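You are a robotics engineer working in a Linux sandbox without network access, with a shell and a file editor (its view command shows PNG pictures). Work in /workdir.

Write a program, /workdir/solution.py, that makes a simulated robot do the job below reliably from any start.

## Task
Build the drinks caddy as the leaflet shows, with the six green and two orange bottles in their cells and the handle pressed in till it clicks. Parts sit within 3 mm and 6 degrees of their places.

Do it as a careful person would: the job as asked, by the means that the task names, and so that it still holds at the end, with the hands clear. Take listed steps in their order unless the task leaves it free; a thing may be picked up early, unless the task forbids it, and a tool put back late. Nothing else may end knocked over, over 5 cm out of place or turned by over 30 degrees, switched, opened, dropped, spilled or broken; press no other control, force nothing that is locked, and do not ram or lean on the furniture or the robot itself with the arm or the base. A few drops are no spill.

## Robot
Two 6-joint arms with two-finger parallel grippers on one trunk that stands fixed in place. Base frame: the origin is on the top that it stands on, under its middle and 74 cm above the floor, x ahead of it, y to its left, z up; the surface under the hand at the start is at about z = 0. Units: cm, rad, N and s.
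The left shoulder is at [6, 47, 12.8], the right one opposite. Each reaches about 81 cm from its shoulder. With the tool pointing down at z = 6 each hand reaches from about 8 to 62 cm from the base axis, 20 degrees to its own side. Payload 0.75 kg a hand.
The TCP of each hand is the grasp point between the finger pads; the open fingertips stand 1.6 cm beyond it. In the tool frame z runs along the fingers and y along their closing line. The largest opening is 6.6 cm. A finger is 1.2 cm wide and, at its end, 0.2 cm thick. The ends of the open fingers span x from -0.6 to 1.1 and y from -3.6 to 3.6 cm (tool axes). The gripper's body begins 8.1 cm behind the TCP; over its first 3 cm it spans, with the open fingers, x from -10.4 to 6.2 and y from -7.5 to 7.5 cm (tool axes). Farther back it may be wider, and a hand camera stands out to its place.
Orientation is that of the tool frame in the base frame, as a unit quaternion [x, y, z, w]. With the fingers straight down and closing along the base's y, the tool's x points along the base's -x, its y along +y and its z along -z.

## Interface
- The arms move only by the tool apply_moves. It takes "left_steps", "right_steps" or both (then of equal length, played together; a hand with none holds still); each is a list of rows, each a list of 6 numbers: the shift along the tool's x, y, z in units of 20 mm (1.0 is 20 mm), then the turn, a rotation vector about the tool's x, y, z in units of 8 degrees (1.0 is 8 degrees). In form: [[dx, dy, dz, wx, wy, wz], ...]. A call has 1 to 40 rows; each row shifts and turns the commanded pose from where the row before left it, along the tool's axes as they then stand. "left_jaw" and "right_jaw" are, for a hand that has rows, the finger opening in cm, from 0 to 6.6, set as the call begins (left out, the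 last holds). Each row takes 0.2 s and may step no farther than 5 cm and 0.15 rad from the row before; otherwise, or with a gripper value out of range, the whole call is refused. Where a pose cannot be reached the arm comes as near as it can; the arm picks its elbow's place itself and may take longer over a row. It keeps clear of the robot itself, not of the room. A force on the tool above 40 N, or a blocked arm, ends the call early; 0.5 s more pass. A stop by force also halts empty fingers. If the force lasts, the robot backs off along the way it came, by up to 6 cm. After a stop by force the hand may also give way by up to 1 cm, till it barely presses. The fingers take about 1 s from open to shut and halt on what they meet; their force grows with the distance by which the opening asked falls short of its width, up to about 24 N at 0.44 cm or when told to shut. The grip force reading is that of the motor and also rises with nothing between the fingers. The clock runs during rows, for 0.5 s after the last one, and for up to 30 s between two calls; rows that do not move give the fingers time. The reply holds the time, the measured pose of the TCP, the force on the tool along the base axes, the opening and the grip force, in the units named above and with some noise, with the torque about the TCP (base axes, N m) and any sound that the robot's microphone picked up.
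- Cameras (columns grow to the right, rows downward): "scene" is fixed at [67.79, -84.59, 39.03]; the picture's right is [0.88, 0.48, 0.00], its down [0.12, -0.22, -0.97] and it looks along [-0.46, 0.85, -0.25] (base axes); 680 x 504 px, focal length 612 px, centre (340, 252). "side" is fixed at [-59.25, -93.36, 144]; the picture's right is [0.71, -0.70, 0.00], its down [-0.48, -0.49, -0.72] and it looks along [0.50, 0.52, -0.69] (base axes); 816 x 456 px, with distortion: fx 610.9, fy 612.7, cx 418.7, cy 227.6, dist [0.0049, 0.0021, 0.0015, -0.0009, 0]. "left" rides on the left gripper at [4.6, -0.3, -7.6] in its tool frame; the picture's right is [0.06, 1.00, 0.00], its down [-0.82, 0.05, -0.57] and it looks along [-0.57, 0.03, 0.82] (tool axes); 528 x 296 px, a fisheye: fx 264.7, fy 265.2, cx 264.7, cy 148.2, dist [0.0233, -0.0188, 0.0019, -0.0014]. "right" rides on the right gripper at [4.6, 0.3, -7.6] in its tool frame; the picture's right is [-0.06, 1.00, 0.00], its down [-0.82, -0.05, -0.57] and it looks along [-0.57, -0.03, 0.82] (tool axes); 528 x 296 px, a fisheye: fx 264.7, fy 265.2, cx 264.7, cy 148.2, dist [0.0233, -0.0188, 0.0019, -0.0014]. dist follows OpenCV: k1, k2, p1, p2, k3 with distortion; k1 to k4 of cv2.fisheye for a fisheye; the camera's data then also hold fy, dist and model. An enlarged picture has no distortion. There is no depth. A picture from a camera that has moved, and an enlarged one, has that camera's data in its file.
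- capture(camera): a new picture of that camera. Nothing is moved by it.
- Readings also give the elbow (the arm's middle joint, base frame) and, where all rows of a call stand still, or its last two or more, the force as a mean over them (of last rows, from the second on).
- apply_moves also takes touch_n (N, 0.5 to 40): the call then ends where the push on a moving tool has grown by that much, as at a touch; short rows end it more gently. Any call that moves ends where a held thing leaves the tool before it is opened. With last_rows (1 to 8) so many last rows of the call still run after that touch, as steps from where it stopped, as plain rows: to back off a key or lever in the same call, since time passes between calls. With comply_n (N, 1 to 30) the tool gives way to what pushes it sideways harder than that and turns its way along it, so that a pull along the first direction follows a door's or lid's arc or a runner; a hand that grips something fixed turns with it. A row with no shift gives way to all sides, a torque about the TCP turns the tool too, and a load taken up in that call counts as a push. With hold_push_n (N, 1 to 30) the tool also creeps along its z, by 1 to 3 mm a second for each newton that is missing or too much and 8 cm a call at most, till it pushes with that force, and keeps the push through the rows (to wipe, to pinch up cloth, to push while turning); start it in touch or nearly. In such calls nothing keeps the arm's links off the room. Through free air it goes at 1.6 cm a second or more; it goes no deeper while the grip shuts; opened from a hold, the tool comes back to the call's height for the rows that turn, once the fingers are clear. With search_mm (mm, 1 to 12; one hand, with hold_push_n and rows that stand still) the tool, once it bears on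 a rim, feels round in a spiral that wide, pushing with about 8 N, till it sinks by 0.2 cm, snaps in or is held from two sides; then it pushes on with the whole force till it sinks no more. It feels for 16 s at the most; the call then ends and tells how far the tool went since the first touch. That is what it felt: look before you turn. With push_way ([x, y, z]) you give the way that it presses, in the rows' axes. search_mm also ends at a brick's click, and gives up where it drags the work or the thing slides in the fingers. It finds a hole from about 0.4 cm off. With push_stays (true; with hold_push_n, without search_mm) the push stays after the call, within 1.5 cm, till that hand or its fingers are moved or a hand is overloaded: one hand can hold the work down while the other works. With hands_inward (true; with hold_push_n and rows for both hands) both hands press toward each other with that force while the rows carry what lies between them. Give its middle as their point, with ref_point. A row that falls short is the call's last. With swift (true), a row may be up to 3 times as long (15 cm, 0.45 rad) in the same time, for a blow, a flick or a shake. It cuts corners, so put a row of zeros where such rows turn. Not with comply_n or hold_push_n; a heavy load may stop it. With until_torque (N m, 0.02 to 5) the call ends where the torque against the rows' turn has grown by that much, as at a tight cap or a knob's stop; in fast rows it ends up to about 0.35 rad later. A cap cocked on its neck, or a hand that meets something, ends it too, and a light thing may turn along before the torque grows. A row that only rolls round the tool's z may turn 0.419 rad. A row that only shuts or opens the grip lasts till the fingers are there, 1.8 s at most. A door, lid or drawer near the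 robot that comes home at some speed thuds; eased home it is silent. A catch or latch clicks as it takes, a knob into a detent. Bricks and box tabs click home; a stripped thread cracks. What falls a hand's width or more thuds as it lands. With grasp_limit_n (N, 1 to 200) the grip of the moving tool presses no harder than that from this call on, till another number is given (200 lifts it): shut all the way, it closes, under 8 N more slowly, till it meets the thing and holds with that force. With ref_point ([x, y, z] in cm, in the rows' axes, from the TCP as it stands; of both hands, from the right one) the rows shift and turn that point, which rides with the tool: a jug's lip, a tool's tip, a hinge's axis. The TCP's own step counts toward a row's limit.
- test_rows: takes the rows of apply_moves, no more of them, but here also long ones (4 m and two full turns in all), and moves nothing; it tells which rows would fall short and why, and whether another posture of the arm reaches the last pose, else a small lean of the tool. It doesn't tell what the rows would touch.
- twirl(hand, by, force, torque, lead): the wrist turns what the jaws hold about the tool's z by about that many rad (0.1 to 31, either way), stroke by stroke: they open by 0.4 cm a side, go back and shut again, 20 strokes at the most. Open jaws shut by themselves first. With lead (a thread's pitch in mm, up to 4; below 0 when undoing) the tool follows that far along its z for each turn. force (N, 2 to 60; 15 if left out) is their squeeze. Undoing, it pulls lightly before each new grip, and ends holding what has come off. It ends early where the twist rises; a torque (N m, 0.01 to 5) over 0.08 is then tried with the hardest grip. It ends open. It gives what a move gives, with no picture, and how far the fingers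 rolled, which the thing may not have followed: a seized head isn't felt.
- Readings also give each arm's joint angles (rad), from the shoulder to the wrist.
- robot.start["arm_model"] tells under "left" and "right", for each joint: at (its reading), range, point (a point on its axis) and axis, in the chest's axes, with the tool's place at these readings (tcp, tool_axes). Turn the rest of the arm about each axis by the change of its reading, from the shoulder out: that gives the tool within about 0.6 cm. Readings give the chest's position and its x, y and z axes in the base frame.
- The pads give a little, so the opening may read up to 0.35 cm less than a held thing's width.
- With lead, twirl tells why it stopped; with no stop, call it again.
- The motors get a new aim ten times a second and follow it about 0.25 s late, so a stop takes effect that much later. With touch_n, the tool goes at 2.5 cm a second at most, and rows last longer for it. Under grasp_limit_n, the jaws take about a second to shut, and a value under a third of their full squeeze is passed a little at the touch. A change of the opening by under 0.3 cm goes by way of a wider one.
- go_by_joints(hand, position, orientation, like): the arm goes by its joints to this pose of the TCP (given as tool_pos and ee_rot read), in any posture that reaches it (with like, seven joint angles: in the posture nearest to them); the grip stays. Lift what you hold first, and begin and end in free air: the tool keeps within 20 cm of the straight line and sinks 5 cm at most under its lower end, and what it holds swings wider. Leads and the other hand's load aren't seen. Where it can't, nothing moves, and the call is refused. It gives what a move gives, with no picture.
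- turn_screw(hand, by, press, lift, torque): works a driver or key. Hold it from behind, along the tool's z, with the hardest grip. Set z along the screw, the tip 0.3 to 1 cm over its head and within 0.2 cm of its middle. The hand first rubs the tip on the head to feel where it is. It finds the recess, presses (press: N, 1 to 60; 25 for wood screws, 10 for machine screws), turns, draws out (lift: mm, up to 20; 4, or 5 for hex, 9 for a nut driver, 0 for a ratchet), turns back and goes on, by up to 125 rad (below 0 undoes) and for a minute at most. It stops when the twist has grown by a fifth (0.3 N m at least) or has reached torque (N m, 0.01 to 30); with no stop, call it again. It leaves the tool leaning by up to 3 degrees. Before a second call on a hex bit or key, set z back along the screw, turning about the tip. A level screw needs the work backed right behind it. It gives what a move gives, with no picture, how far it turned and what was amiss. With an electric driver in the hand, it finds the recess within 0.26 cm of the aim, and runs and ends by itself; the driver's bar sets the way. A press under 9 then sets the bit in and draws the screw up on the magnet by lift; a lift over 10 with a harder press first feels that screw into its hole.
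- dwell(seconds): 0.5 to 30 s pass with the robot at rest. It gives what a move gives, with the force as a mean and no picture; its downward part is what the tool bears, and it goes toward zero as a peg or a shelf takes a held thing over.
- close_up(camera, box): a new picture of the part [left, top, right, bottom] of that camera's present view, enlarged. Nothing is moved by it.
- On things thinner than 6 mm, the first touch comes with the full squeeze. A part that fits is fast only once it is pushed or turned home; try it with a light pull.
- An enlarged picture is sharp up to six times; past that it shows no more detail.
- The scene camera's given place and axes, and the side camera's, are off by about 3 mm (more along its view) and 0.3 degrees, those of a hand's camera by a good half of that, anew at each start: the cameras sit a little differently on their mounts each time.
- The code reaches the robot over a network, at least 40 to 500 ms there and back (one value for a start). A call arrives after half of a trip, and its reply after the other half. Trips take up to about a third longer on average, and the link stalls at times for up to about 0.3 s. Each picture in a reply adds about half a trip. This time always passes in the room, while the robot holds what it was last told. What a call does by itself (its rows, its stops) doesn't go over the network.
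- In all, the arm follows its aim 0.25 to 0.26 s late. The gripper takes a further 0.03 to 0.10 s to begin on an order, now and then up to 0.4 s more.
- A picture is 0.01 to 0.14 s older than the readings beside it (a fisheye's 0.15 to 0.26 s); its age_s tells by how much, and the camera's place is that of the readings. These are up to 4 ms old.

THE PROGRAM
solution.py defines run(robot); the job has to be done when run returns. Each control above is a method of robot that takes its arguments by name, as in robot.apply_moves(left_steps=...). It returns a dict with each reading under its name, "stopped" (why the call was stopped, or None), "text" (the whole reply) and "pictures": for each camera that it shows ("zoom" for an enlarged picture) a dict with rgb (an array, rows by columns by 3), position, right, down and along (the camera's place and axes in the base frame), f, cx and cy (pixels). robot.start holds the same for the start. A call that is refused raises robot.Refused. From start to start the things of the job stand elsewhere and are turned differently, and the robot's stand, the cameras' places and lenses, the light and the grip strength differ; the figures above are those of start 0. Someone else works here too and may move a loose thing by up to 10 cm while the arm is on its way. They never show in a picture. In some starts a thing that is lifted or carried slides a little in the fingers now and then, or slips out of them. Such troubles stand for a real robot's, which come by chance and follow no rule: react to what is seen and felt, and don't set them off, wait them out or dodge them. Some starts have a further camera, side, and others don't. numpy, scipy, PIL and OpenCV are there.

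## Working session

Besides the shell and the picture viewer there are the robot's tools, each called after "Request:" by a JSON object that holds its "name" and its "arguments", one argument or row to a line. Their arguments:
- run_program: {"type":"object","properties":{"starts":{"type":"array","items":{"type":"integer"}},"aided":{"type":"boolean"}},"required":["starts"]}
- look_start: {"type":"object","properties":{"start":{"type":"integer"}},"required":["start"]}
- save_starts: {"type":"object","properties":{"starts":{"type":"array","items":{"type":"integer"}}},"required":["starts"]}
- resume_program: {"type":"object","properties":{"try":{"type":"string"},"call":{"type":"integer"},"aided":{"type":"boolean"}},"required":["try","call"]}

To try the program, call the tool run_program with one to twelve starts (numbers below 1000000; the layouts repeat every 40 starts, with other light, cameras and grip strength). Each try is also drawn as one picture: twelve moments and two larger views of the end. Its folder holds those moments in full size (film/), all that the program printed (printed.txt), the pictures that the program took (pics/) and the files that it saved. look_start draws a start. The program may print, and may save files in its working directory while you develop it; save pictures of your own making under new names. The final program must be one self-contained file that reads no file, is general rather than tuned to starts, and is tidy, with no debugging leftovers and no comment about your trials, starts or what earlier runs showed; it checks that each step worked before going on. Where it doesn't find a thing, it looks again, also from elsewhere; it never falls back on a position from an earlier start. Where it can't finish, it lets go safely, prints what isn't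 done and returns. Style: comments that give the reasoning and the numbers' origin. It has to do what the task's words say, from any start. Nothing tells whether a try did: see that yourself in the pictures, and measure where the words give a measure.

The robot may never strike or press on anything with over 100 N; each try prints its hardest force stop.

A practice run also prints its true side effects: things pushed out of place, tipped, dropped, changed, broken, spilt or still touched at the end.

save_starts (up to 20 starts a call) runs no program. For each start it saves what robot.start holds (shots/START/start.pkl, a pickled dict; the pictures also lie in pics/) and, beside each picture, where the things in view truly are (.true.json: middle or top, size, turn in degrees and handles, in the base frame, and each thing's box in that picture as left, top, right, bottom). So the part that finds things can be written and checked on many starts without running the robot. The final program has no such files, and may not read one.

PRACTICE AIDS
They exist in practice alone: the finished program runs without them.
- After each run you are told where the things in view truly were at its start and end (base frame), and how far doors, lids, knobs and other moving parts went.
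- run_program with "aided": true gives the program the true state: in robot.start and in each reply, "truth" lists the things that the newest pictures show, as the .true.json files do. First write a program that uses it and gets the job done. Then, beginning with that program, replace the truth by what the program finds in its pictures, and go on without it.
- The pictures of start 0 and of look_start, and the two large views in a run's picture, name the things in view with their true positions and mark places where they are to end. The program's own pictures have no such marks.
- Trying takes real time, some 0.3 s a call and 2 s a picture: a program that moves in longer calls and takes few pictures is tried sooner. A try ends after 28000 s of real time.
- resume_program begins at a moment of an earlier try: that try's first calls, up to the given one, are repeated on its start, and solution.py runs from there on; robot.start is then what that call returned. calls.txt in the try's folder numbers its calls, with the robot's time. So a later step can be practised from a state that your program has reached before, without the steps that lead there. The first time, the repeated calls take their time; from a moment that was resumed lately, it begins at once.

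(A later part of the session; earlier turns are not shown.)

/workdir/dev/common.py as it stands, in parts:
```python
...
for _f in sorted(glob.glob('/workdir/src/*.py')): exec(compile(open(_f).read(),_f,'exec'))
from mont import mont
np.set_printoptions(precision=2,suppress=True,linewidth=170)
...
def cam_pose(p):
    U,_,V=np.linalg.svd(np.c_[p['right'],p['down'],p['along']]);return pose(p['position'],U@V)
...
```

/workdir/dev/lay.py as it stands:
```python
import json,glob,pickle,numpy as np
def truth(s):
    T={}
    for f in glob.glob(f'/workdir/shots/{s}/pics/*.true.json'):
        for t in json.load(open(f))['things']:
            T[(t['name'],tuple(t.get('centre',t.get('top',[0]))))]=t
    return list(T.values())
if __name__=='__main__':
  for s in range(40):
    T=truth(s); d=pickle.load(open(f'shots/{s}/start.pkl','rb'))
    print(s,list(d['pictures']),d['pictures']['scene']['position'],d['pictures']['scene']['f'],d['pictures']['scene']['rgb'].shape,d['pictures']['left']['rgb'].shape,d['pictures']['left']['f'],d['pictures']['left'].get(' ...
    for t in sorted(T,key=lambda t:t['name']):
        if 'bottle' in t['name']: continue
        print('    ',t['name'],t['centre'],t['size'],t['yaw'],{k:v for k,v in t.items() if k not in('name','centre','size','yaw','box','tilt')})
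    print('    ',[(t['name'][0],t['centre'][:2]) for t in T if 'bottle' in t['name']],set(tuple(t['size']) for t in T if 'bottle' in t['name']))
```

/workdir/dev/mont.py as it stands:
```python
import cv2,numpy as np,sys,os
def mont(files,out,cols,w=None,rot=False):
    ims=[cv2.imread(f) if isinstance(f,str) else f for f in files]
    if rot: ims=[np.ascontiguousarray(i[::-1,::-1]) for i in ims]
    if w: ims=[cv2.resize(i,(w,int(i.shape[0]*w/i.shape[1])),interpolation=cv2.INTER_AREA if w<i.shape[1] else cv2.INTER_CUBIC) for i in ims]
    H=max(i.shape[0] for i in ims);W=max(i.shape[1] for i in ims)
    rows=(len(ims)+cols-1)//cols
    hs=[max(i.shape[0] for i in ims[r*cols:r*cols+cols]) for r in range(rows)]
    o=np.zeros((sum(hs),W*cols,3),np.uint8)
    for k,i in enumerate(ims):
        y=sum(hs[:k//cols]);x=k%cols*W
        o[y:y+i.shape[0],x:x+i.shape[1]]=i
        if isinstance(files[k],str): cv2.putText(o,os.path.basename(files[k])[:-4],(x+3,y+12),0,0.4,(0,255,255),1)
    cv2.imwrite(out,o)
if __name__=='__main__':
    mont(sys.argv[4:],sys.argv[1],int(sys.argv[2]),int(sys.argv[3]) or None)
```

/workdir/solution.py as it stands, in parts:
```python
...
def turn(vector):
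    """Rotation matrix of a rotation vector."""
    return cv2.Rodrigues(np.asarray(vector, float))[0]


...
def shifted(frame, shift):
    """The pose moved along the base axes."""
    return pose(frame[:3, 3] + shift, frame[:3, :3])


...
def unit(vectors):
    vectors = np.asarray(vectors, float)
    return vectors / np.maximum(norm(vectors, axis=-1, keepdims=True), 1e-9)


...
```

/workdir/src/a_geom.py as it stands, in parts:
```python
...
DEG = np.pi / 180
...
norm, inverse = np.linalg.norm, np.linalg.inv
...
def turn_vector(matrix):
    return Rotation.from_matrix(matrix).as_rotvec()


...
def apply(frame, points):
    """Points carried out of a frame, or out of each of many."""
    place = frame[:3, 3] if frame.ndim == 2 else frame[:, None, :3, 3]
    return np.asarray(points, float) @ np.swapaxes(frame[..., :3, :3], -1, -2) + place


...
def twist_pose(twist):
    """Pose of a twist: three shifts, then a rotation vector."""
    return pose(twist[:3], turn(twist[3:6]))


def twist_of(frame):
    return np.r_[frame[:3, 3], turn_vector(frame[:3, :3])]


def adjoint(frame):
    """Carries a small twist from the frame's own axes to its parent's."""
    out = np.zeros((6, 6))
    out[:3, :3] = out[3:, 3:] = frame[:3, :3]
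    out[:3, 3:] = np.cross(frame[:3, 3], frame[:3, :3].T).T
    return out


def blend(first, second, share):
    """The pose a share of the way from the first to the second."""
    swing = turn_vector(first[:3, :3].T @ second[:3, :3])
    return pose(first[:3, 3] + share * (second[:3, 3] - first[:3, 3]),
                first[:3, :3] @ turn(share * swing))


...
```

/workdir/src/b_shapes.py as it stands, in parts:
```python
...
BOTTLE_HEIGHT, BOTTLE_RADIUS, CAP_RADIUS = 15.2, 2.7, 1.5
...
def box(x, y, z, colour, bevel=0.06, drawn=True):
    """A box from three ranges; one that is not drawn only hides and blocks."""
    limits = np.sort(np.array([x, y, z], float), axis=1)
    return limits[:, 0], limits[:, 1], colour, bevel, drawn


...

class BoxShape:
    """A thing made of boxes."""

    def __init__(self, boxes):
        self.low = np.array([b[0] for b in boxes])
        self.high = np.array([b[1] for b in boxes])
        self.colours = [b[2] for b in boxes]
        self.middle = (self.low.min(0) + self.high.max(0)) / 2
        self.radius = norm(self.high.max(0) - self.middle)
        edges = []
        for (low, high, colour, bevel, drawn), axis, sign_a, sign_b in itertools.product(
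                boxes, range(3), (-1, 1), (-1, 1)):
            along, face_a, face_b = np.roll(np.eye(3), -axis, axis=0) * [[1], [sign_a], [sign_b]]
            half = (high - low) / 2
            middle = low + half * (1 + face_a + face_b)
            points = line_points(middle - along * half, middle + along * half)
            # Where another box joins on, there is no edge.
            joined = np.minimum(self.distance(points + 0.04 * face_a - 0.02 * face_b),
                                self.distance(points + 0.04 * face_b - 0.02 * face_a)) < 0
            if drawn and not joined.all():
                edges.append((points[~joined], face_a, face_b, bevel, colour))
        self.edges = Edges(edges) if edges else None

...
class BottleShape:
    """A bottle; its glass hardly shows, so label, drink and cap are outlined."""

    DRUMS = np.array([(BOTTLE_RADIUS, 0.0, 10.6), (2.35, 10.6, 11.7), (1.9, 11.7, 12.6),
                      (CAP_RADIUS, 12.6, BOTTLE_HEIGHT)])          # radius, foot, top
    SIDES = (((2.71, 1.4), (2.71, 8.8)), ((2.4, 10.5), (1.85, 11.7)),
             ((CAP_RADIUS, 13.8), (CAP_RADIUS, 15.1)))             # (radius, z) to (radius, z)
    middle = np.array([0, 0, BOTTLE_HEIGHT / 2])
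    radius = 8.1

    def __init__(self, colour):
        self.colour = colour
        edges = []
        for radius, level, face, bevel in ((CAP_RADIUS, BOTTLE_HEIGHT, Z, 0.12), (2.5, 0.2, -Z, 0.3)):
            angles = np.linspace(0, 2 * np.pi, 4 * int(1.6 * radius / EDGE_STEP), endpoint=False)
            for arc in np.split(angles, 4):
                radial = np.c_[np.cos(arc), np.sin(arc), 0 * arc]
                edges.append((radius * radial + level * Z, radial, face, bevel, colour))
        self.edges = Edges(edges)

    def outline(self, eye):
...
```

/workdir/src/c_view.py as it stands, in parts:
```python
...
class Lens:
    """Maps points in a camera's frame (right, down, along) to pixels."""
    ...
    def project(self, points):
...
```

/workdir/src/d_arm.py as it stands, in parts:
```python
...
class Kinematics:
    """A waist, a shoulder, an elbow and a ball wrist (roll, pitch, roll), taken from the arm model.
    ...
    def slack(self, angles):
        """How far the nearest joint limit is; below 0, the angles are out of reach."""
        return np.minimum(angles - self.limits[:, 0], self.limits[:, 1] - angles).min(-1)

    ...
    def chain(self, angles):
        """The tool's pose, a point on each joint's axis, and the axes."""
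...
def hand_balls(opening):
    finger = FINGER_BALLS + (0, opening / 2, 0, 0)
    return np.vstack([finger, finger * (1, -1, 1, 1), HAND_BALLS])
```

```bash
cd /workdir && python3 - <<'E'
s=open('src/b_shapes.py').read()
s=s.replace('''        self.radius = norm(self.high.max(0) - self.middle)
        edges = []
''','''        self.radius = norm(self.high.max(0) - self.middle)
        self.balls = np.vstack([filling_balls(low, high) for low, high in zip(self.low, self.high)])
        edges = []
''')
s=s.replace("        self.colours = [b[2] for b in boxes]\n","        self.colour = boxes[0][2]\n")
s=s.replace('''class BoxShape:
''','''def filling_balls(low, high, spacing=2.0):
    """A grid of balls (x, y, z, radius) that fills a box out to its corners."""
    radius = (high - low).min() / 2
    lines = [np.linspace(a + radius, b - radius, 1 + int((b - a - 2 * radius) / spacing + 0.7))
             for a, b in zip(low, high)]
    return np.array(list(itertools.product(*lines, [radius])))


class BoxShape:
''')
s=s.replace('''    radius = 8.1

''','''    radius = 8.1
    balls = np.array([(0, 0, z, BOTTLE_RADIUS) for z in (2.7, 4.5, 6.3, 8.1)] + [(0, 0, 10.5, 2.2), (0, 0, 14.0, 1.5)]
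                     + [(1.8 * np.cos(a), 1.8 * np.sin(a), 0.9, 0.9) for a in np.arange(8) * np.pi / 4])

''')
s+='''

def leaflet_shape():
    """A sheet 42 wide on a wedge 19.3 deep and 26.5 high that rises along x, as a flight of steps."""
    return BoxShape([box((19.3 * (share - 0.5), 9.65), (-21, 21), (26.5 * share, 26.5 * (share + 1 / 12)),
                         "white", drawn=False) for share in np.arange(12) / 12])
'''
open('src/b_shapes.py','w').write(s)
E
cat > src/e_estimate.py <<'E'


# --------------------------------------------------------------------------
# One Kalman filter holds everything uncertain: where the things are, where
# the cameras sit, and how the arms differ from their readings. Every outline
# matched in a picture thus also calibrates the arm that carries the camera.
# --------------------------------------------------------------------------

class Estimator:
    def __init__(self):
        self.nodes, self.covariance = [], np.zeros((0, 0))

    def enrol(self, node):
        self.nodes.append(node)
        self.covariance = np.pad(self.covariance, (0, 6))
        return slice(6 * len(self.nodes) - 6, 6 * len(self.nodes))

    def relation(self, viewer, node):
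        """A node's pose in a viewer's frame, that pose's Jacobian and its covariance."""
        placed = inverse(viewer.pose) @ node.pose
        jacobian = node.jacobian() - adjoint(inverse(placed)) @ viewer.jacobian()
        return placed, jacobian, jacobian @ self.covariance @ jacobian.T

    def update(self, viewer, node, match):
        """Takes in a match; iterated, since the first corrections are some degrees."""
        done = np.zeros(len(self.covariance))
        for _ in range(3):
            placed, jacobian, spread = self.relation(viewer, node)
            gap = twist_of(inverse(match.placed) @ placed) - jacobian @ done
            gain = self.covariance @ jacobian.T @ inverse(np.eye(6) + match.information @ spread)
            step = gain @ (match.pull - match.information @ gap) - done
            for other in self.nodes:
                other.correct(step[other.slot])
            done += step
        left = self.covariance - gain @ match.information @ jacobian @ self.covariance
        self.covariance = (left + left.T) / 2


class Node:
    """A pose relative to a parent; its error is a twist in its own axes."""

    def __init__(self, estimator, local, sigma, parent=None):
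        self.estimator, self.slot = estimator, estimator.enrol(self)
        self.reset(local, sigma, parent)

    def reset(self, local, sigma, parent=None):
        self.local, self.parent = local, parent
        self.estimator.covariance[self.slot] = self.estimator.covariance[:, self.slot] = 0
        self.loosen(sigma)

    def loosen(self, sigma):
        self.estimator.covariance[self.slot, self.slot] += np.diag(np.square(sigma))

    @property
    def pose(self):
        return self.parent.pose @ self.local if self.parent else self.local

    def jacobian(self):
        """How the pose's twist depends on the filter's state."""
        if self.parent:
            out = adjoint(inverse(self.local)) @ self.parent.jacobian()
        else:
            out = np.zeros((6, len(self.estimator.covariance)))
        out[:, self.slot] = self.own_jacobian()
        return out

    def own_jacobian(self):
        return np.eye(6)

    def correct(self, step):
        self.local = self.local @ twist_pose(step)


class Tool(Node):
    """The tool's true pose; its six errors are the offsets of the joints from their readings."""

    def __init__(self, estimator, kinematics):
        # The tool lies 2 to 6 degrees off its reading, mostly through the wrist.
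        shoulder = Node(estimator, pose(kinematics.shoulder), evenly(0.4, 0.006))
        super().__init__(estimator, None, (0.015, 0.012, 0.012, 0.045, 0.04, 0.05), shoulder)
        self.kinematics, self.angles, self.offsets = kinematics, np.zeros(6), np.zeros(6)

    def read(self, angles):
        self.angles = angles
        self.local = self.kinematics.chain(angles + self.offsets)[0]

    def own_jacobian(self):
        return self.kinematics.jacobian(self.angles + self.offsets)

    def correct(self, step):
        self.offsets = self.offsets + step
        self.read(self.angles)


def evenly(shift, angle):
    """Uncertainty of a pose that is free in all ways."""
    return np.repeat((shift, angle), 3)


def standing(shift, yaw):
    """Uncertainty of a thing that stands on a level top."""
    return np.array((shift, shift, 0.02, 0.002, 0.002, yaw))


def gripped(shift, swing):
    """Uncertainty of a thing between flat pads that close along its y."""
    return np.array((shift, 0.04, shift, 0.008, swing, 0.008))
E
cat > src/f_motion.py <<'E'


# --------------------------------------------------------------------------
# Moving an arm
# --------------------------------------------------------------------------

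OPEN = 6.6
# How far each joint trails its command through friction, from slow sweeps both ways.
FRICTION_LAG = np.array([0.004, 0.010, 0.0075, 0.0035, 0.002, 0.002])
JOINT_SLACK = 0.05              # room kept to the joint limits, for that lag and for sag
BRISK, CAREFUL, SLOW = 3.5, 1.2, 0.4        # cm a row at the fastest point of a move


class Trouble(Exception):
    """A step did not work out."""


class Arm:
    def __init__(self, robot, side, estimator):
        self.robot, self.side = robot, side
        self.kinematics = Kinematics(robot.start["arm_model"][side], np.array(robot.start["chest position"]))
        self.tool = Tool(estimator, self.kinematics)
        self.held = None
        self.read(robot.start)
        self.opening = self.width
        self.command = self.tool.angles
        self.bias = np.zeros(6)         # command less reading, friction aside: mostly sag

    def read(self, reply):
        self.tool.read(self.kinematics.angles(reply[self.side + "_joint angles"]))
        self.width = reply[self.side + "_width"]
        self.force = np.array(reply[self.side + "_ft_force"])

    def solve(self, tools):
        """The readings at which the tool truly has these poses."""
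        return self.kinematics.solve(inverse(self.tool.parent.pose) @ tools) - self.tool.offsets

    def reaches(self, angles, spare=0.0):
        return self.kinematics.slack(angles) > JOINT_SLACK + spare

    def balls(self, angles=None, opening=None, load=None):
        """The arm as balls, for each row of angles; load is more balls, in the tool frame."""
        angles = np.atleast_2d(self.tool.angles if angles is None else angles)
        tool, points, _ = self.kinematics.chain(angles + self.tool.offsets)
        hand = hand_balls(self.width if opening is None else opening)
        hand = hand if load is None else np.vstack([hand, load])
        elbow, wrist = points[2][:, None], points[4][:, None]
        share = np.arange(1, 7)[:, None] / 7
        centres = np.concatenate([apply(tool, hand[:, :3]), wrist + share * (elbow - wrist), elbow,
                                  share[2:] * elbow], axis=1)
        radii = np.r_[hand[:, 3], [3.8] * 6, 5.2, [4.2] * 4]        # forearm, elbow, upper arm
        return np.dstack([apply(self.tool.parent.pose, centres), np.broadcast_to(radii, centres.shape[:2])])

    def load(self):
        """The held thing's balls in the tool frame."""
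        if self.held:
            return np.c_[apply(self.held.local, self.held.shape.balls[:, :3]), self.held.shape.balls[:, 3]]
        return None

    def timing(self, first, last, pace):
        """Shares of the way from one posture to another, one a row, easing in and out."""
        tools = self.kinematics.chain(np.linspace(first, last, 9))[0]
        length = 8 * norm(np.diff(tools[:, :3, 3], axis=0), axis=1).max()
        swing = 8 * norm(turn_vector(inverse(tools[:-1, :3, :3]) @ tools[1:, :3, :3]), axis=1).max()
        # A turn counts at a lever of 32 cm, which keeps brisk rows under the limit of 0.15 rad.
        count = 1 + int(np.pi / 2 * max(length, 32 * swing, 25 * np.abs(last - first).max()) / pace)
        return (1 - np.cos(np.pi * np.arange(1, count + 1) / count)) / 2

    def follow(self, postures, pace):
        """Goes through postures by the joints, slowing at each so that no corner is cut."""
        ends = [self.tool.angles] + list(postures)
        self.play(np.vstack([a + self.timing(a, b, pace)[:, None] * (b - a) for a, b in zip(ends, ends[1:])]))

    def glide(self, tool, pace=CAREFUL, free=True):
        """Takes the tool straight to a pose; free tells that it will touch nothing there."""
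        shares = self.timing(self.tool.angles, self.solve(tool), pace)
        path = self.solve(np.array([blend(self.tool.pose, tool, share) for share in shares]))
        jump = np.abs(np.diff(path, axis=0, prepend=[self.tool.angles])).max()
        if not self.reaches(path, -0.6 * JOINT_SLACK).all() or jump > 0.5:
            raise Trouble("the %s arm can't reach that far" % self.side)
        return self.play(path, free)

    def settle(self, tool, tolerance, tries=4):
        """Repeats a short move till the readings show the tool there."""
        for _ in range(tries):
            miss = twist_of(inverse(tool) @ self.tool.pose)
            note('  settle', miss[:3], miss[3:] / DEG)  #DEV
            if norm(miss[:3]) < tolerance and norm(miss[3:]) < tolerance / 12:
                break
            self.glide(tool, SLOW)

    def play(self, path, free=True):
        """Makes the readings follow a path: each joint's command leads it by its sag and friction."""
        lead, commands = np.zeros(6), []
        for step, angles in zip(np.diff(path, axis=0, prepend=[self.tool.angles]), path):
            lead = np.clip(lead + step / 0.002, -1, 1)
            commands.append(angles + self.bias + lead * FRICTION_LAG)
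        travel = np.abs(path[-1] - self.tool.angles)
        reply = self.send(commands)
        if free:
            self.bias += (path[-1] - self.tool.angles) * np.where(travel > 0.02, 0.9, 0.5)
        # The offsets drift a little with the posture.
        self.tool.loosen(np.full(6, 0.0003 + 0.002 * np.sqrt(min(travel.max(), 1.0))))
        return reply

    def send(self, commands):
        """Sends joint commands as rows, and returns the last reply."""
        for first in range(0, len(commands), 40):
            batch = commands[first:first + 40]
            tools = self.kinematics.chain(np.array([self.command] + batch))[0]
            rows = [(twist_of(step) / evenly(2.0, 8 * DEG)).tolist() for step in inverse(tools[:-1]) @ tools[1:]]
            reply = self.robot.apply_moves(**{self.side + "_steps": rows, self.side + "_jaw": self.opening})
            self.read(reply)
            self.command = batch[-1]
            if reply["stopped"] or "out of reach" in reply["text"]:
                # The robot now counts its rows from where the tool has got to.
                self.command = self.tool.angles
                note('STOP', reply['text'])  #DEV
                raise Trouble("the %s arm stopped: %s" % (self.side, reply["stopped"] or "out of reach"))
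        return reply

    def set_jaws(self, opening):
        """Opens or shuts the fingers; the still rows outlast their delay and their second of travel."""
        self.opening = opening
        self.send([self.command] * 6)
E
```

```text
(no output)
```

```bash
cd /workdir && cat > dev/build.py <<'E'
"""build.py [final | dev EXTRA.py ...]"""
import sys,glob,re
src=''.join(open(f).read() for f in sorted(glob.glob('/workdir/src/*.py')))
if sys.argv[1]=='final':
    src=''.join(l for l in src.splitlines(True) if not l.rstrip().endswith('#DEV'))
else:
    src+='\n'+open('/workdir/dev/log.py').read()
    for f in sys.argv[2:]: src+='\n'+open(f).read()
    src+='''
_run=run
def run(robot):
    global _robot
    _robot=robot=Logged(robot)
    try: _run(robot)
    except BaseException:
        import traceback;note(traceback.format_exc());raise
    finally: robot.save()
'''
open('/workdir/solution.py','w').write(src)
print(len(src.splitlines()),'lines')
E
cat > dev/log.py <<'E'
import pickle as _pickle
_notes=[];_kept=[];_robot=None
def note(*a):
    with np.printoptions(precision=2,suppress=True,linewidth=200):
        _notes.append('[%d] '%(len(_robot.log)-1 if _robot else 0)+' '.join('%.2f'%x if isinstance(x,(float,np.floating)) else str(x) for x in a))
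def keep(*a): _kept.append((len(_robot.log)-1 if _robot else 0,)+a)
class Logged:
    """Development only: records every call and reply."""
    def __init__(s,robot):
        s._r=robot;s.start=robot.start;s.Refused=robot.Refused;s.log=[('start',{},s._slim(robot.start))]
    def _slim(s,r):
        r=dict(r);r['pictures']={k:{a:b for a,b in v.items() if a!='rgb'} for k,v in r.get('pictures',{}).items()};return r
    def __getattr__(s,n):
        def f(**k):
            r=getattr(s._r,n)(**k);s.log.append((n,k,s._slim(r)));return r
        return f
    def save(s):
        _pickle.dump(s.log,open('log.pkl','wb'));_pickle.dump(_kept,open('kept.pkl','wb'));open('notes.txt','w').write('\n'.join(_notes)+'\n')
E
python3 - <<'E'
s=open('/workdir/dev/common.py').read()
s=s.replace("from mont import mont","def note(*a): pass\ndef keep(*a): pass\nfrom mont import mont")
open('/workdir/dev/common.py','w').write(s)
s=open('/workdir/src/f_motion.py').read()
s=s.replace("reply = self.send(commands)\n","reply = self.send(commands + commands[-1:])     # a still row, as pictures are a little old\n")
open('/workdir/src/f_motion.py','w').write(s)
E
cat > dev/x_survey.py <<'E'
def run(robot):
    est=Estimator();arms=[Arm(robot,s,est) for s in('left','right')]
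    def post(arm,r,w,az,z=33):
        sg=-np.sign(arm.kinematics.shoulder[1])
        return pose(arm.kinematics.shoulder*[1,1,0]+turn(sg*w*DEG*Z)@[r,0,z],turn(sg*az*DEG*Z)@turn(np.pi*Y))
    for arm in arms:
        T=arm.tool.pose;d=T[:3,3]-arm.kinematics.shoulder;r=norm(d[:2])
        note(arm.side,T[:3,3],r)
        arm.glide(shifted(T,[0,0,max(0,31-T[2,3])]-unit(d*[1,1,0])*max(0,r-42)),BRISK)
    for arm in arms:
        for r,w,az in((36,60,35),(26,78,60),(11,50,45),(11,0,-5)):
            q=arm.solve(post(arm,r,w,az));note(q,arm.kinematics.slack(q))
            arm.follow([q],BRISK);note((arm.tool.angles-q)*1e3,arm.bias*1e3)
            robot.capture(camera=arm.side)
    for c in robot.start['pictures']:
        if c not in('left','right'): robot.capture(camera=c)
E
python3 dev/build.py dev dev/x_survey.py
```

```text
899 lines
```

Request:
{"name": "run_program", "arguments": {
  "starts": [2],
  "aided": true
}}

```text
start 2: the program crashed; ended at 10 s after 7 calls; force stops 0; side effects: none; picture: runs/008_start2/film.png
truly, at the start (base frame, cm): drinks caddy middle [39.0, -0.1, 3.5], turned -89.0 degrees; long divider middle [40.4, 29.8, 4.3], turned -76.0 degrees; short divider middle [22.9, 25.5, 4.3], turned -76.0 degrees; short divider middle [28.7, 26.9, 4.3], turned -76.0 degrees; short divider middle [34.6, 28.4, 4.3], turned -76.0 degrees; lime soda bottle middle [61.7, -27.0, 7.6], turned 74.0 degrees; lime soda bottle middle [24.6, -2.8, 7.6], turned -69.0 degrees; lime soda bottle middle [37.4, -25.6, 7.6], turned 101.0 degrees; orange soda bottle middle [58.2, -39.0, 7.6], turned -91.0 degrees; lime soda bottle middle [33.1, -39.4, 7.6], turned 137.0 degrees; lime soda bottle middle [15.3, -7.4, 7.6], turned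 91.0 degrees; lime soda bottle middle [24.9, -52.8, 7.6], turned -11.0 degrees; orange soda bottle middle [19.5, -34.7, 7.6], turned -68.0 degrees; caddy handle middle [52.2, -10.6, 11.2], turned -87.0 degrees; divider holder middle [31.6, 27.6, 1.3], turned -76.0 degrees; handle holder middle [52.2, -10.6, 2.0], turned -87.0 degrees
truly, at the end (base frame, cm): drinks caddy middle [39.0, -0.1, 3.5], turned -89.0 degrees; long divider middle [40.4, 29.8, 4.3], turned -76.0 degrees; short divider middle [22.9, 25.5, 4.3], turned -76.0 degrees; short divider middle [28.7, 26.9, 4.3], turned -76.0 degrees; short divider middle [34.6, 28.4, 4.3], turned -76.0 degrees; lime soda bottle middle [61.7, -27.0, 7.6], turned 74.0 degrees; lime soda bottle middle [24.6, -2.8, 7.6], turned -69.0 degrees; lime soda bottle middle [37.4, -25.6, 7.6], turned 101.0 degrees; orange soda bottle middle [58.2, -39.0, 7.6], turned -91.0 degrees; lime soda bottle middle [33.1, -39.4, 7.6], turned 137.0 degrees; lime soda bottle middle [15.3, -7.4, 7.6], turned 91.0 degrees; lime soda bottle middle [24.9, -52.8, 7.6], turned -11.0 degrees; orange soda bottle middle [19.5, -34.7, 7.6], turned -68.0 degrees; caddy handle middle [52.2, -10.6, 11.2], turned -87.0 degrees; divider holder middle [31.6, 27.6, 1.3], turned -76.0 degrees; handle holder middle [52.2, -10.6, 2.0], turned -87.0 degrees
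Traceback (most recent call last):
  File "solution.py", line 896, in run
    try: _run(robot)
         ~~~~^^^^^^^
  File "solution.py", line 887, in run
    arm.follow([q],BRISK);note((arm.tool.angles-q)*1e3,arm.bias*1e3)
    ~~~~~~~~~~^^^^^^^^^^^
  File "solution.py", line 801, in follow
    self.play(np.vstack([a + self.timing(a, b, pace)[:, None] * (b - a) for a, b in zip(ends, ends[1:])]))
    ~~~~~~~~~^^^^^^^^^^^^^^^^^^^^^^^^^^^^^^^^^^^^^^^^^^^^^^^^^^^^^^^^^^^^^^^^^^^^^^^^^^^^^^^^^^^^^^^^^^^^^
  File "solution.py", line 828, in play
    reply = self.send(commands + commands[-1:])     # a still row, as pictures are a little old
  File "solution.py", line 848, in send
    raise Trouble("the %s arm stopped: %s" % (self.side, reply["stopped"] or "out of reach"))
<run_path>.Trouble: the left arm stopped: stopped in row 8 (left hand): the arm was blocked (upper arm on something outside); the commanded pose is now the measured one
```

```bash
cd /workdir && cat runs/008_start2/notes.txt; ls runs/008_start2/film; python3 dev/mont.py view/a.png 2 0 $(ls runs/008_start2/film/* | tail -2) runs/008_start2/pics/00[1-9]*.png
```

```text
[0] left [28.66  2.66 22.58] 49.79
[1] right [ 27.85 -21.84  29.55] 33.31
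[2] [-1.05  0.07  1.14  0.    1.93 -0.44] 0.27
[3] [-3.8  -7.82 -0.95 -0.   -3.82 -5.67] [ 2.49  7.01 -8.01 -1.04  4.23  5.04]
[4] [-1.36 -0.27  1.52  0.    1.9  -0.31] 0.30
[5] [ 0.36 -9.59  7.97  5.   -6.98 -3.84] [  2.17  15.64 -15.19  -3.54  10.51   8.49]
[6] [-0.87 -0.73  1.82  0.    2.05 -0.09] 0.15
[7] STOP t: 10.0
left_tool_pos: [13.87, 34.16, 33.35]
left_ee_rot: [0.42, 0.907, 0.0, -0.006]
left_ft_force: [-0.6, 0.2, -2.6]
left_torque: [0.05, 0.0, 0.0]
left_width: 6.59
left_finger_force: 0.0
left_joint angles: [1.011, -0.6, 0.0, 1.745, 0.007, 2.007, 0.147]
left_elbow: [-0.42, 57.22, 40.89]
right_tool_pos: [27.89, -21.76, 30.8]
right_ee_rot: [-0.002, 1.0, -0.008, -0.008]
right_ft_force: [-1.9, -1.9, -1.9]
right_torque: [0.05, -0.02, 0.03]
right_width: 6.59
right_finger_force: 0.1
right_joint angles: [0.855, -0.037, 0.0, 1.346, 0.002, 1.855, 0.852]
right_elbow: [9.18, -43.33, 43.0]
left joints allow a turn about the tool's z of: [3.142, -2.793]
the left upper arm leant on something, up to 24 N
chest position: [0.02, 0.0, 12.8]
chest axes: [[1.0, 0.0001, 0.0], [-0.0001, 1.0, 0.0], [0.0, 0.0, 1.0]]
stops so far: 1
stopped in row 8 (left hand): the arm was blocked (upper arm on something outside); the commanded pose is now the measured one
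[7] Traceback (most recent call last):
  File "solution.py", line 896, in run
    try: _run(robot)
         ~~~~^^^^^^^
  File "solution.py", line 887, in run
    arm.follow([q],BRISK);note((arm.tool.angles-q)*1e3,arm.bias*1e3)
    ~~~~~~~~~~^^^^^^^^^^^
  File "solution.py", line 801, in follow
    self.play(np.vstack([a + self.timing(a, b, pace)[:, None] * (b - a) for a, b in zip(ends, ends[1:])]))
    ~~~~~~~~~^^^^^^^^^^^^^^^^^^^^^^^^^^^^^^^^^^^^^^^^^^^^^^^^^^^^^^^^^^^^^^^^^^^^^^^^^^^^^^^^^^^^^^^^^^^^^
  File "solution.py", line 828, in play
    reply = self.send(commands + commands[-1:])     # a still row, as pictures are a little old
  File "solution.py", line 848, in send
    raise Trouble("the %s arm stopped: %s" % (self.side, reply["stopped"] or "out of reach"))
<run_path>.Trouble: the left arm stopped: stopped in row 8 (left hand): the arm was blocked (upper arm on something outside); the commanded pose is now the measured one

00_0s.png
01_0s.png
02_0s.png
03_6s.png
04_6s.png
05_6s.png
06_6s.png
07_6s.png
08_6s.png
09_10s.png
10_10s.png
11_10s.png
```

View /workdir/view/a.png

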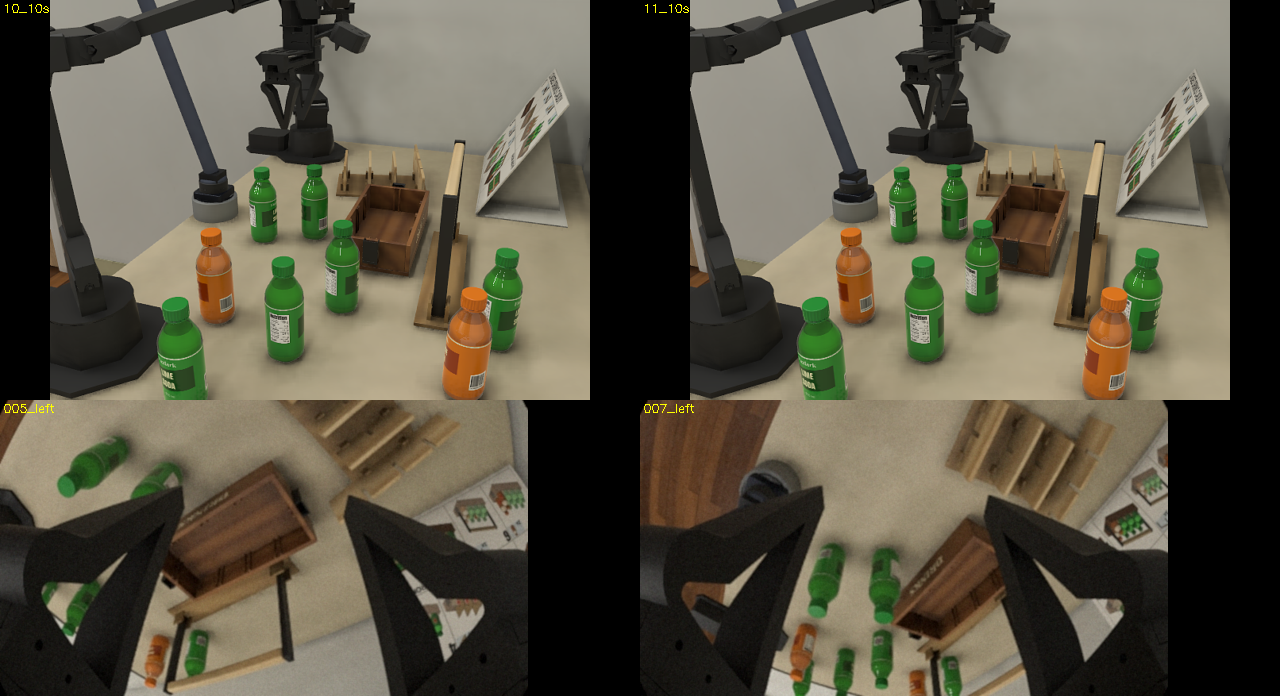

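```bash
cd /workdir && cat > dev/ground.py <<'E'
from common import *
from lay import truth
ims=[]
xs=np.arange(100,-20,-.5);ys=np.arange(100,-90,-.5)
P=np.stack(np.meshgrid(xs,ys,[0.],indexing='ij'),-1)[:,:,0]
for s in map(int,sys.argv[1:]):
    d=pickle.load(open(f'shots/{s}/start.pkl','rb'));T=truth(s)
    p=min((d['pictures'][c] for c in('side','scene')),key=lambda p:p['along'][2])
    px=Lens(p).project(apply(inverse(cam_pose(p)),P))
    im=cv2.remap(np.ascontiguousarray(p['rgb'][...,::-1]),px.astype(np.float32),None,cv2.INTER_LINEAR)
    im=np.clip(im*(200/np.percentile(im,95)),0,255).astype(np.uint8)
    f=lambda x,y:(int((100-y)*2),int((100-x)*2))
    for y in(60,70,80,-60): cv2.line(im,f(30,y),f(0,y),(0,0,255),1)
    for x in(60,70,80): cv2.line(im,f(x,-20),f(x,-50),(0,0,255),1)
    L=[t for t in T if 'leaflet' in t['name']]
    if L:
        c=L[0]['centre'];cv2.rectangle(im,f(c[0]+9.65,c[1]+21),f(c[0]-9.65,c[1]-21),(255,0,0),1)
    cv2.putText(im,str(s),(3,14),0,.5,(0,255,255),1);ims.append(im)
mont(ims,'view/a.png',4)
E
python3 dev/ground.py $(seq 0 23)
```

```text
(no output)
```

View /workdir/view/a.png

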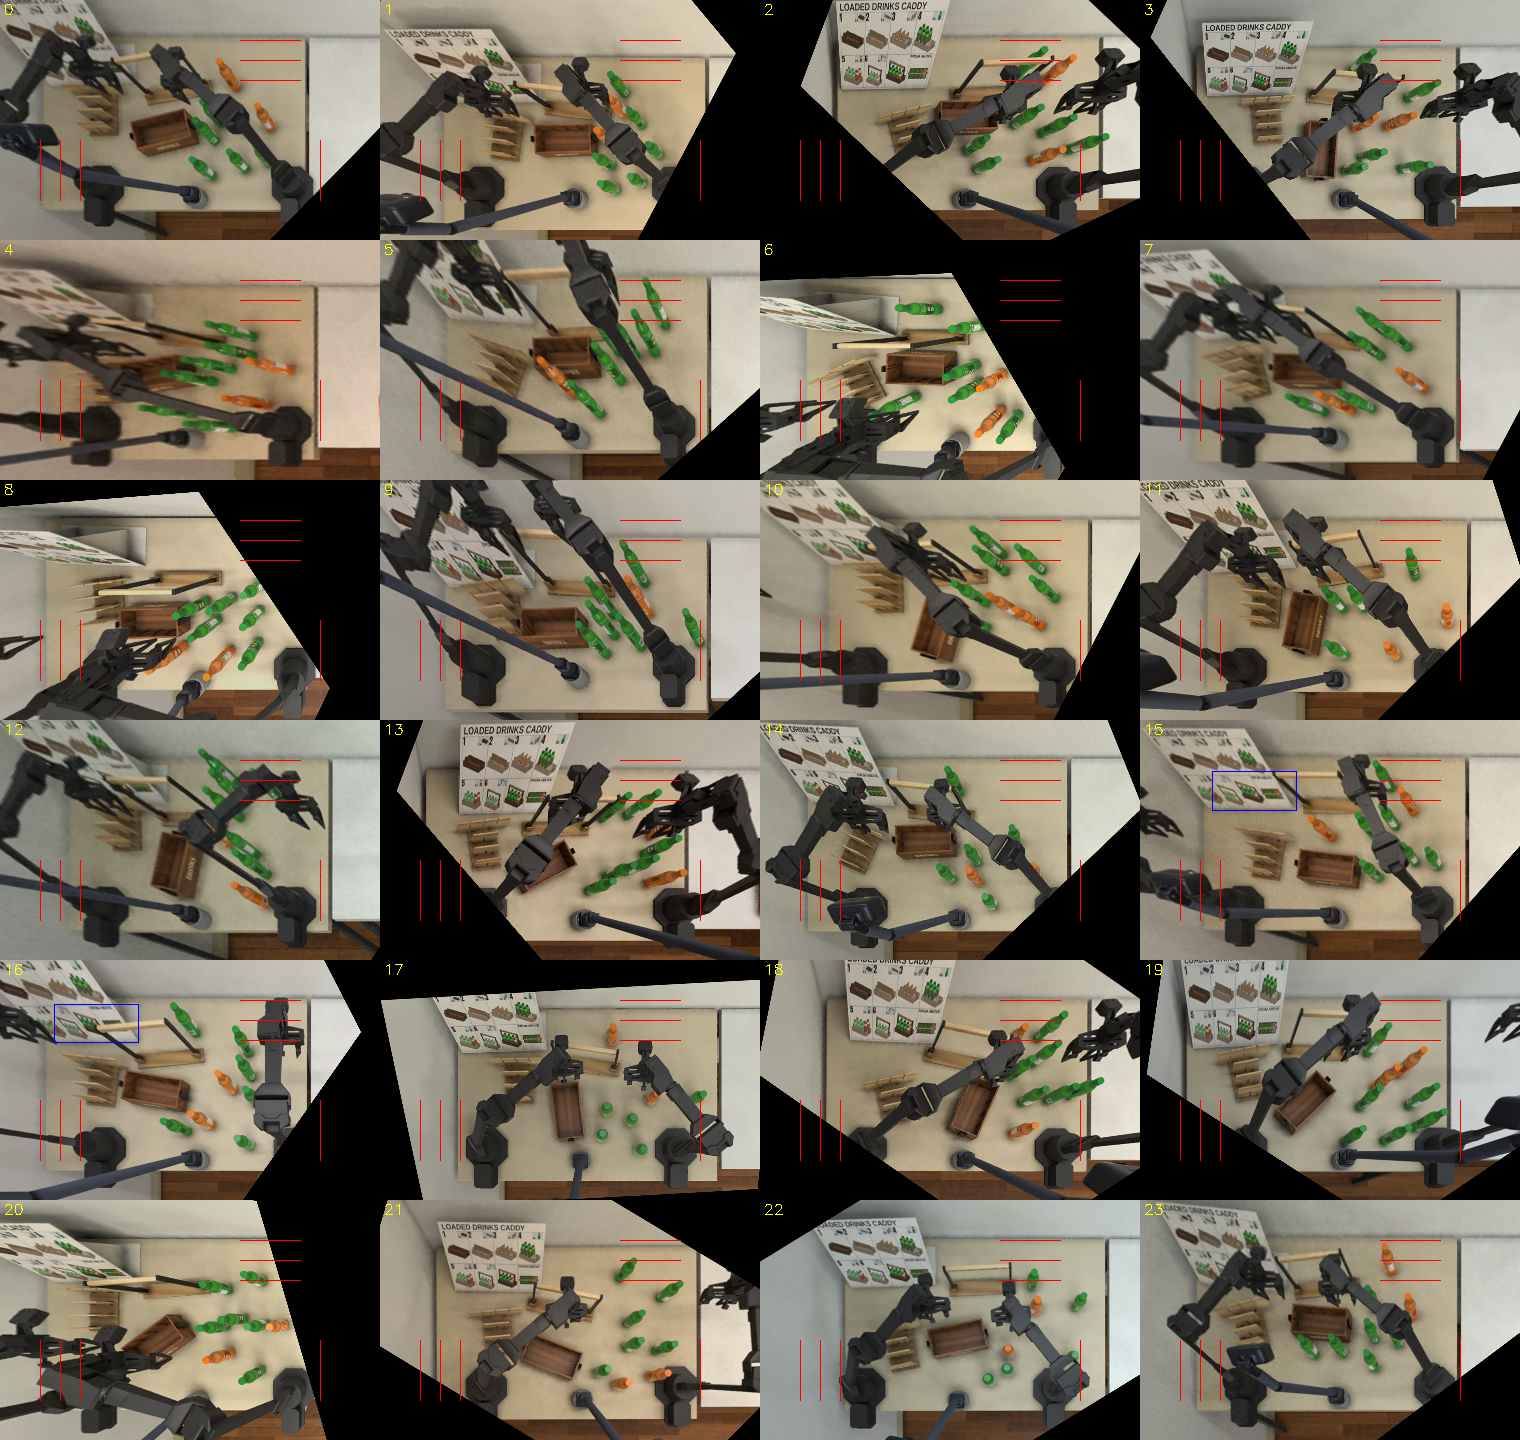

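```bash
cd /workdir
python3 - <<'E'
s=open('/workdir/src/f_motion.py').read()
old=s[s.index("        tool, points, _ = self.kinematics.chain(angles + self.tool.offsets)"):s.index("        return np.dstack")]
new='''        tool, points, axes = self.kinematics.chain(angles + self.tool.offsets)
        hand = hand_balls(self.width if opening is None else opening)
        hand = hand if load is None else np.vstack([hand, load])
        elbow, wrist = points[2][:, None], points[4][:, None]
        corner = 0.96 * elbow - self.kinematics.crook * np.cross(axes[1][:, None], elbow)
        share = np.arange(1, 8)[:, None] / 7
        centres = np.hstack([apply(tool, hand[:, :3]), wrist + share * (elbow - wrist), share[2:] * corner])
        radii = np.r_[hand[:, 3], [3.8] * 6, 4.6, [3.2] * 4, 4.0]       # forearm to elbow, upper arm to its corner
'''
open('/workdir/src/f_motion.py','w').write(s.replace(old,new))
s=open('/workdir/dev/x_survey.py').read()
s=s.replace("z=33","z=38").replace("turn(np.pi*Y)","turn(165*DEG*Y)").replace("((36,60,35),(26,78,60),(11,50,45),(11,0,-5))","((42,50,25),(31,75,65),(30,45,30),(16,0,60),(16,0,-5))")
open('/workdir/dev/x_survey.py','w').write(s)
E
python3 dev/build.py dev dev/x_survey.py
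```

```text
899 lines
```

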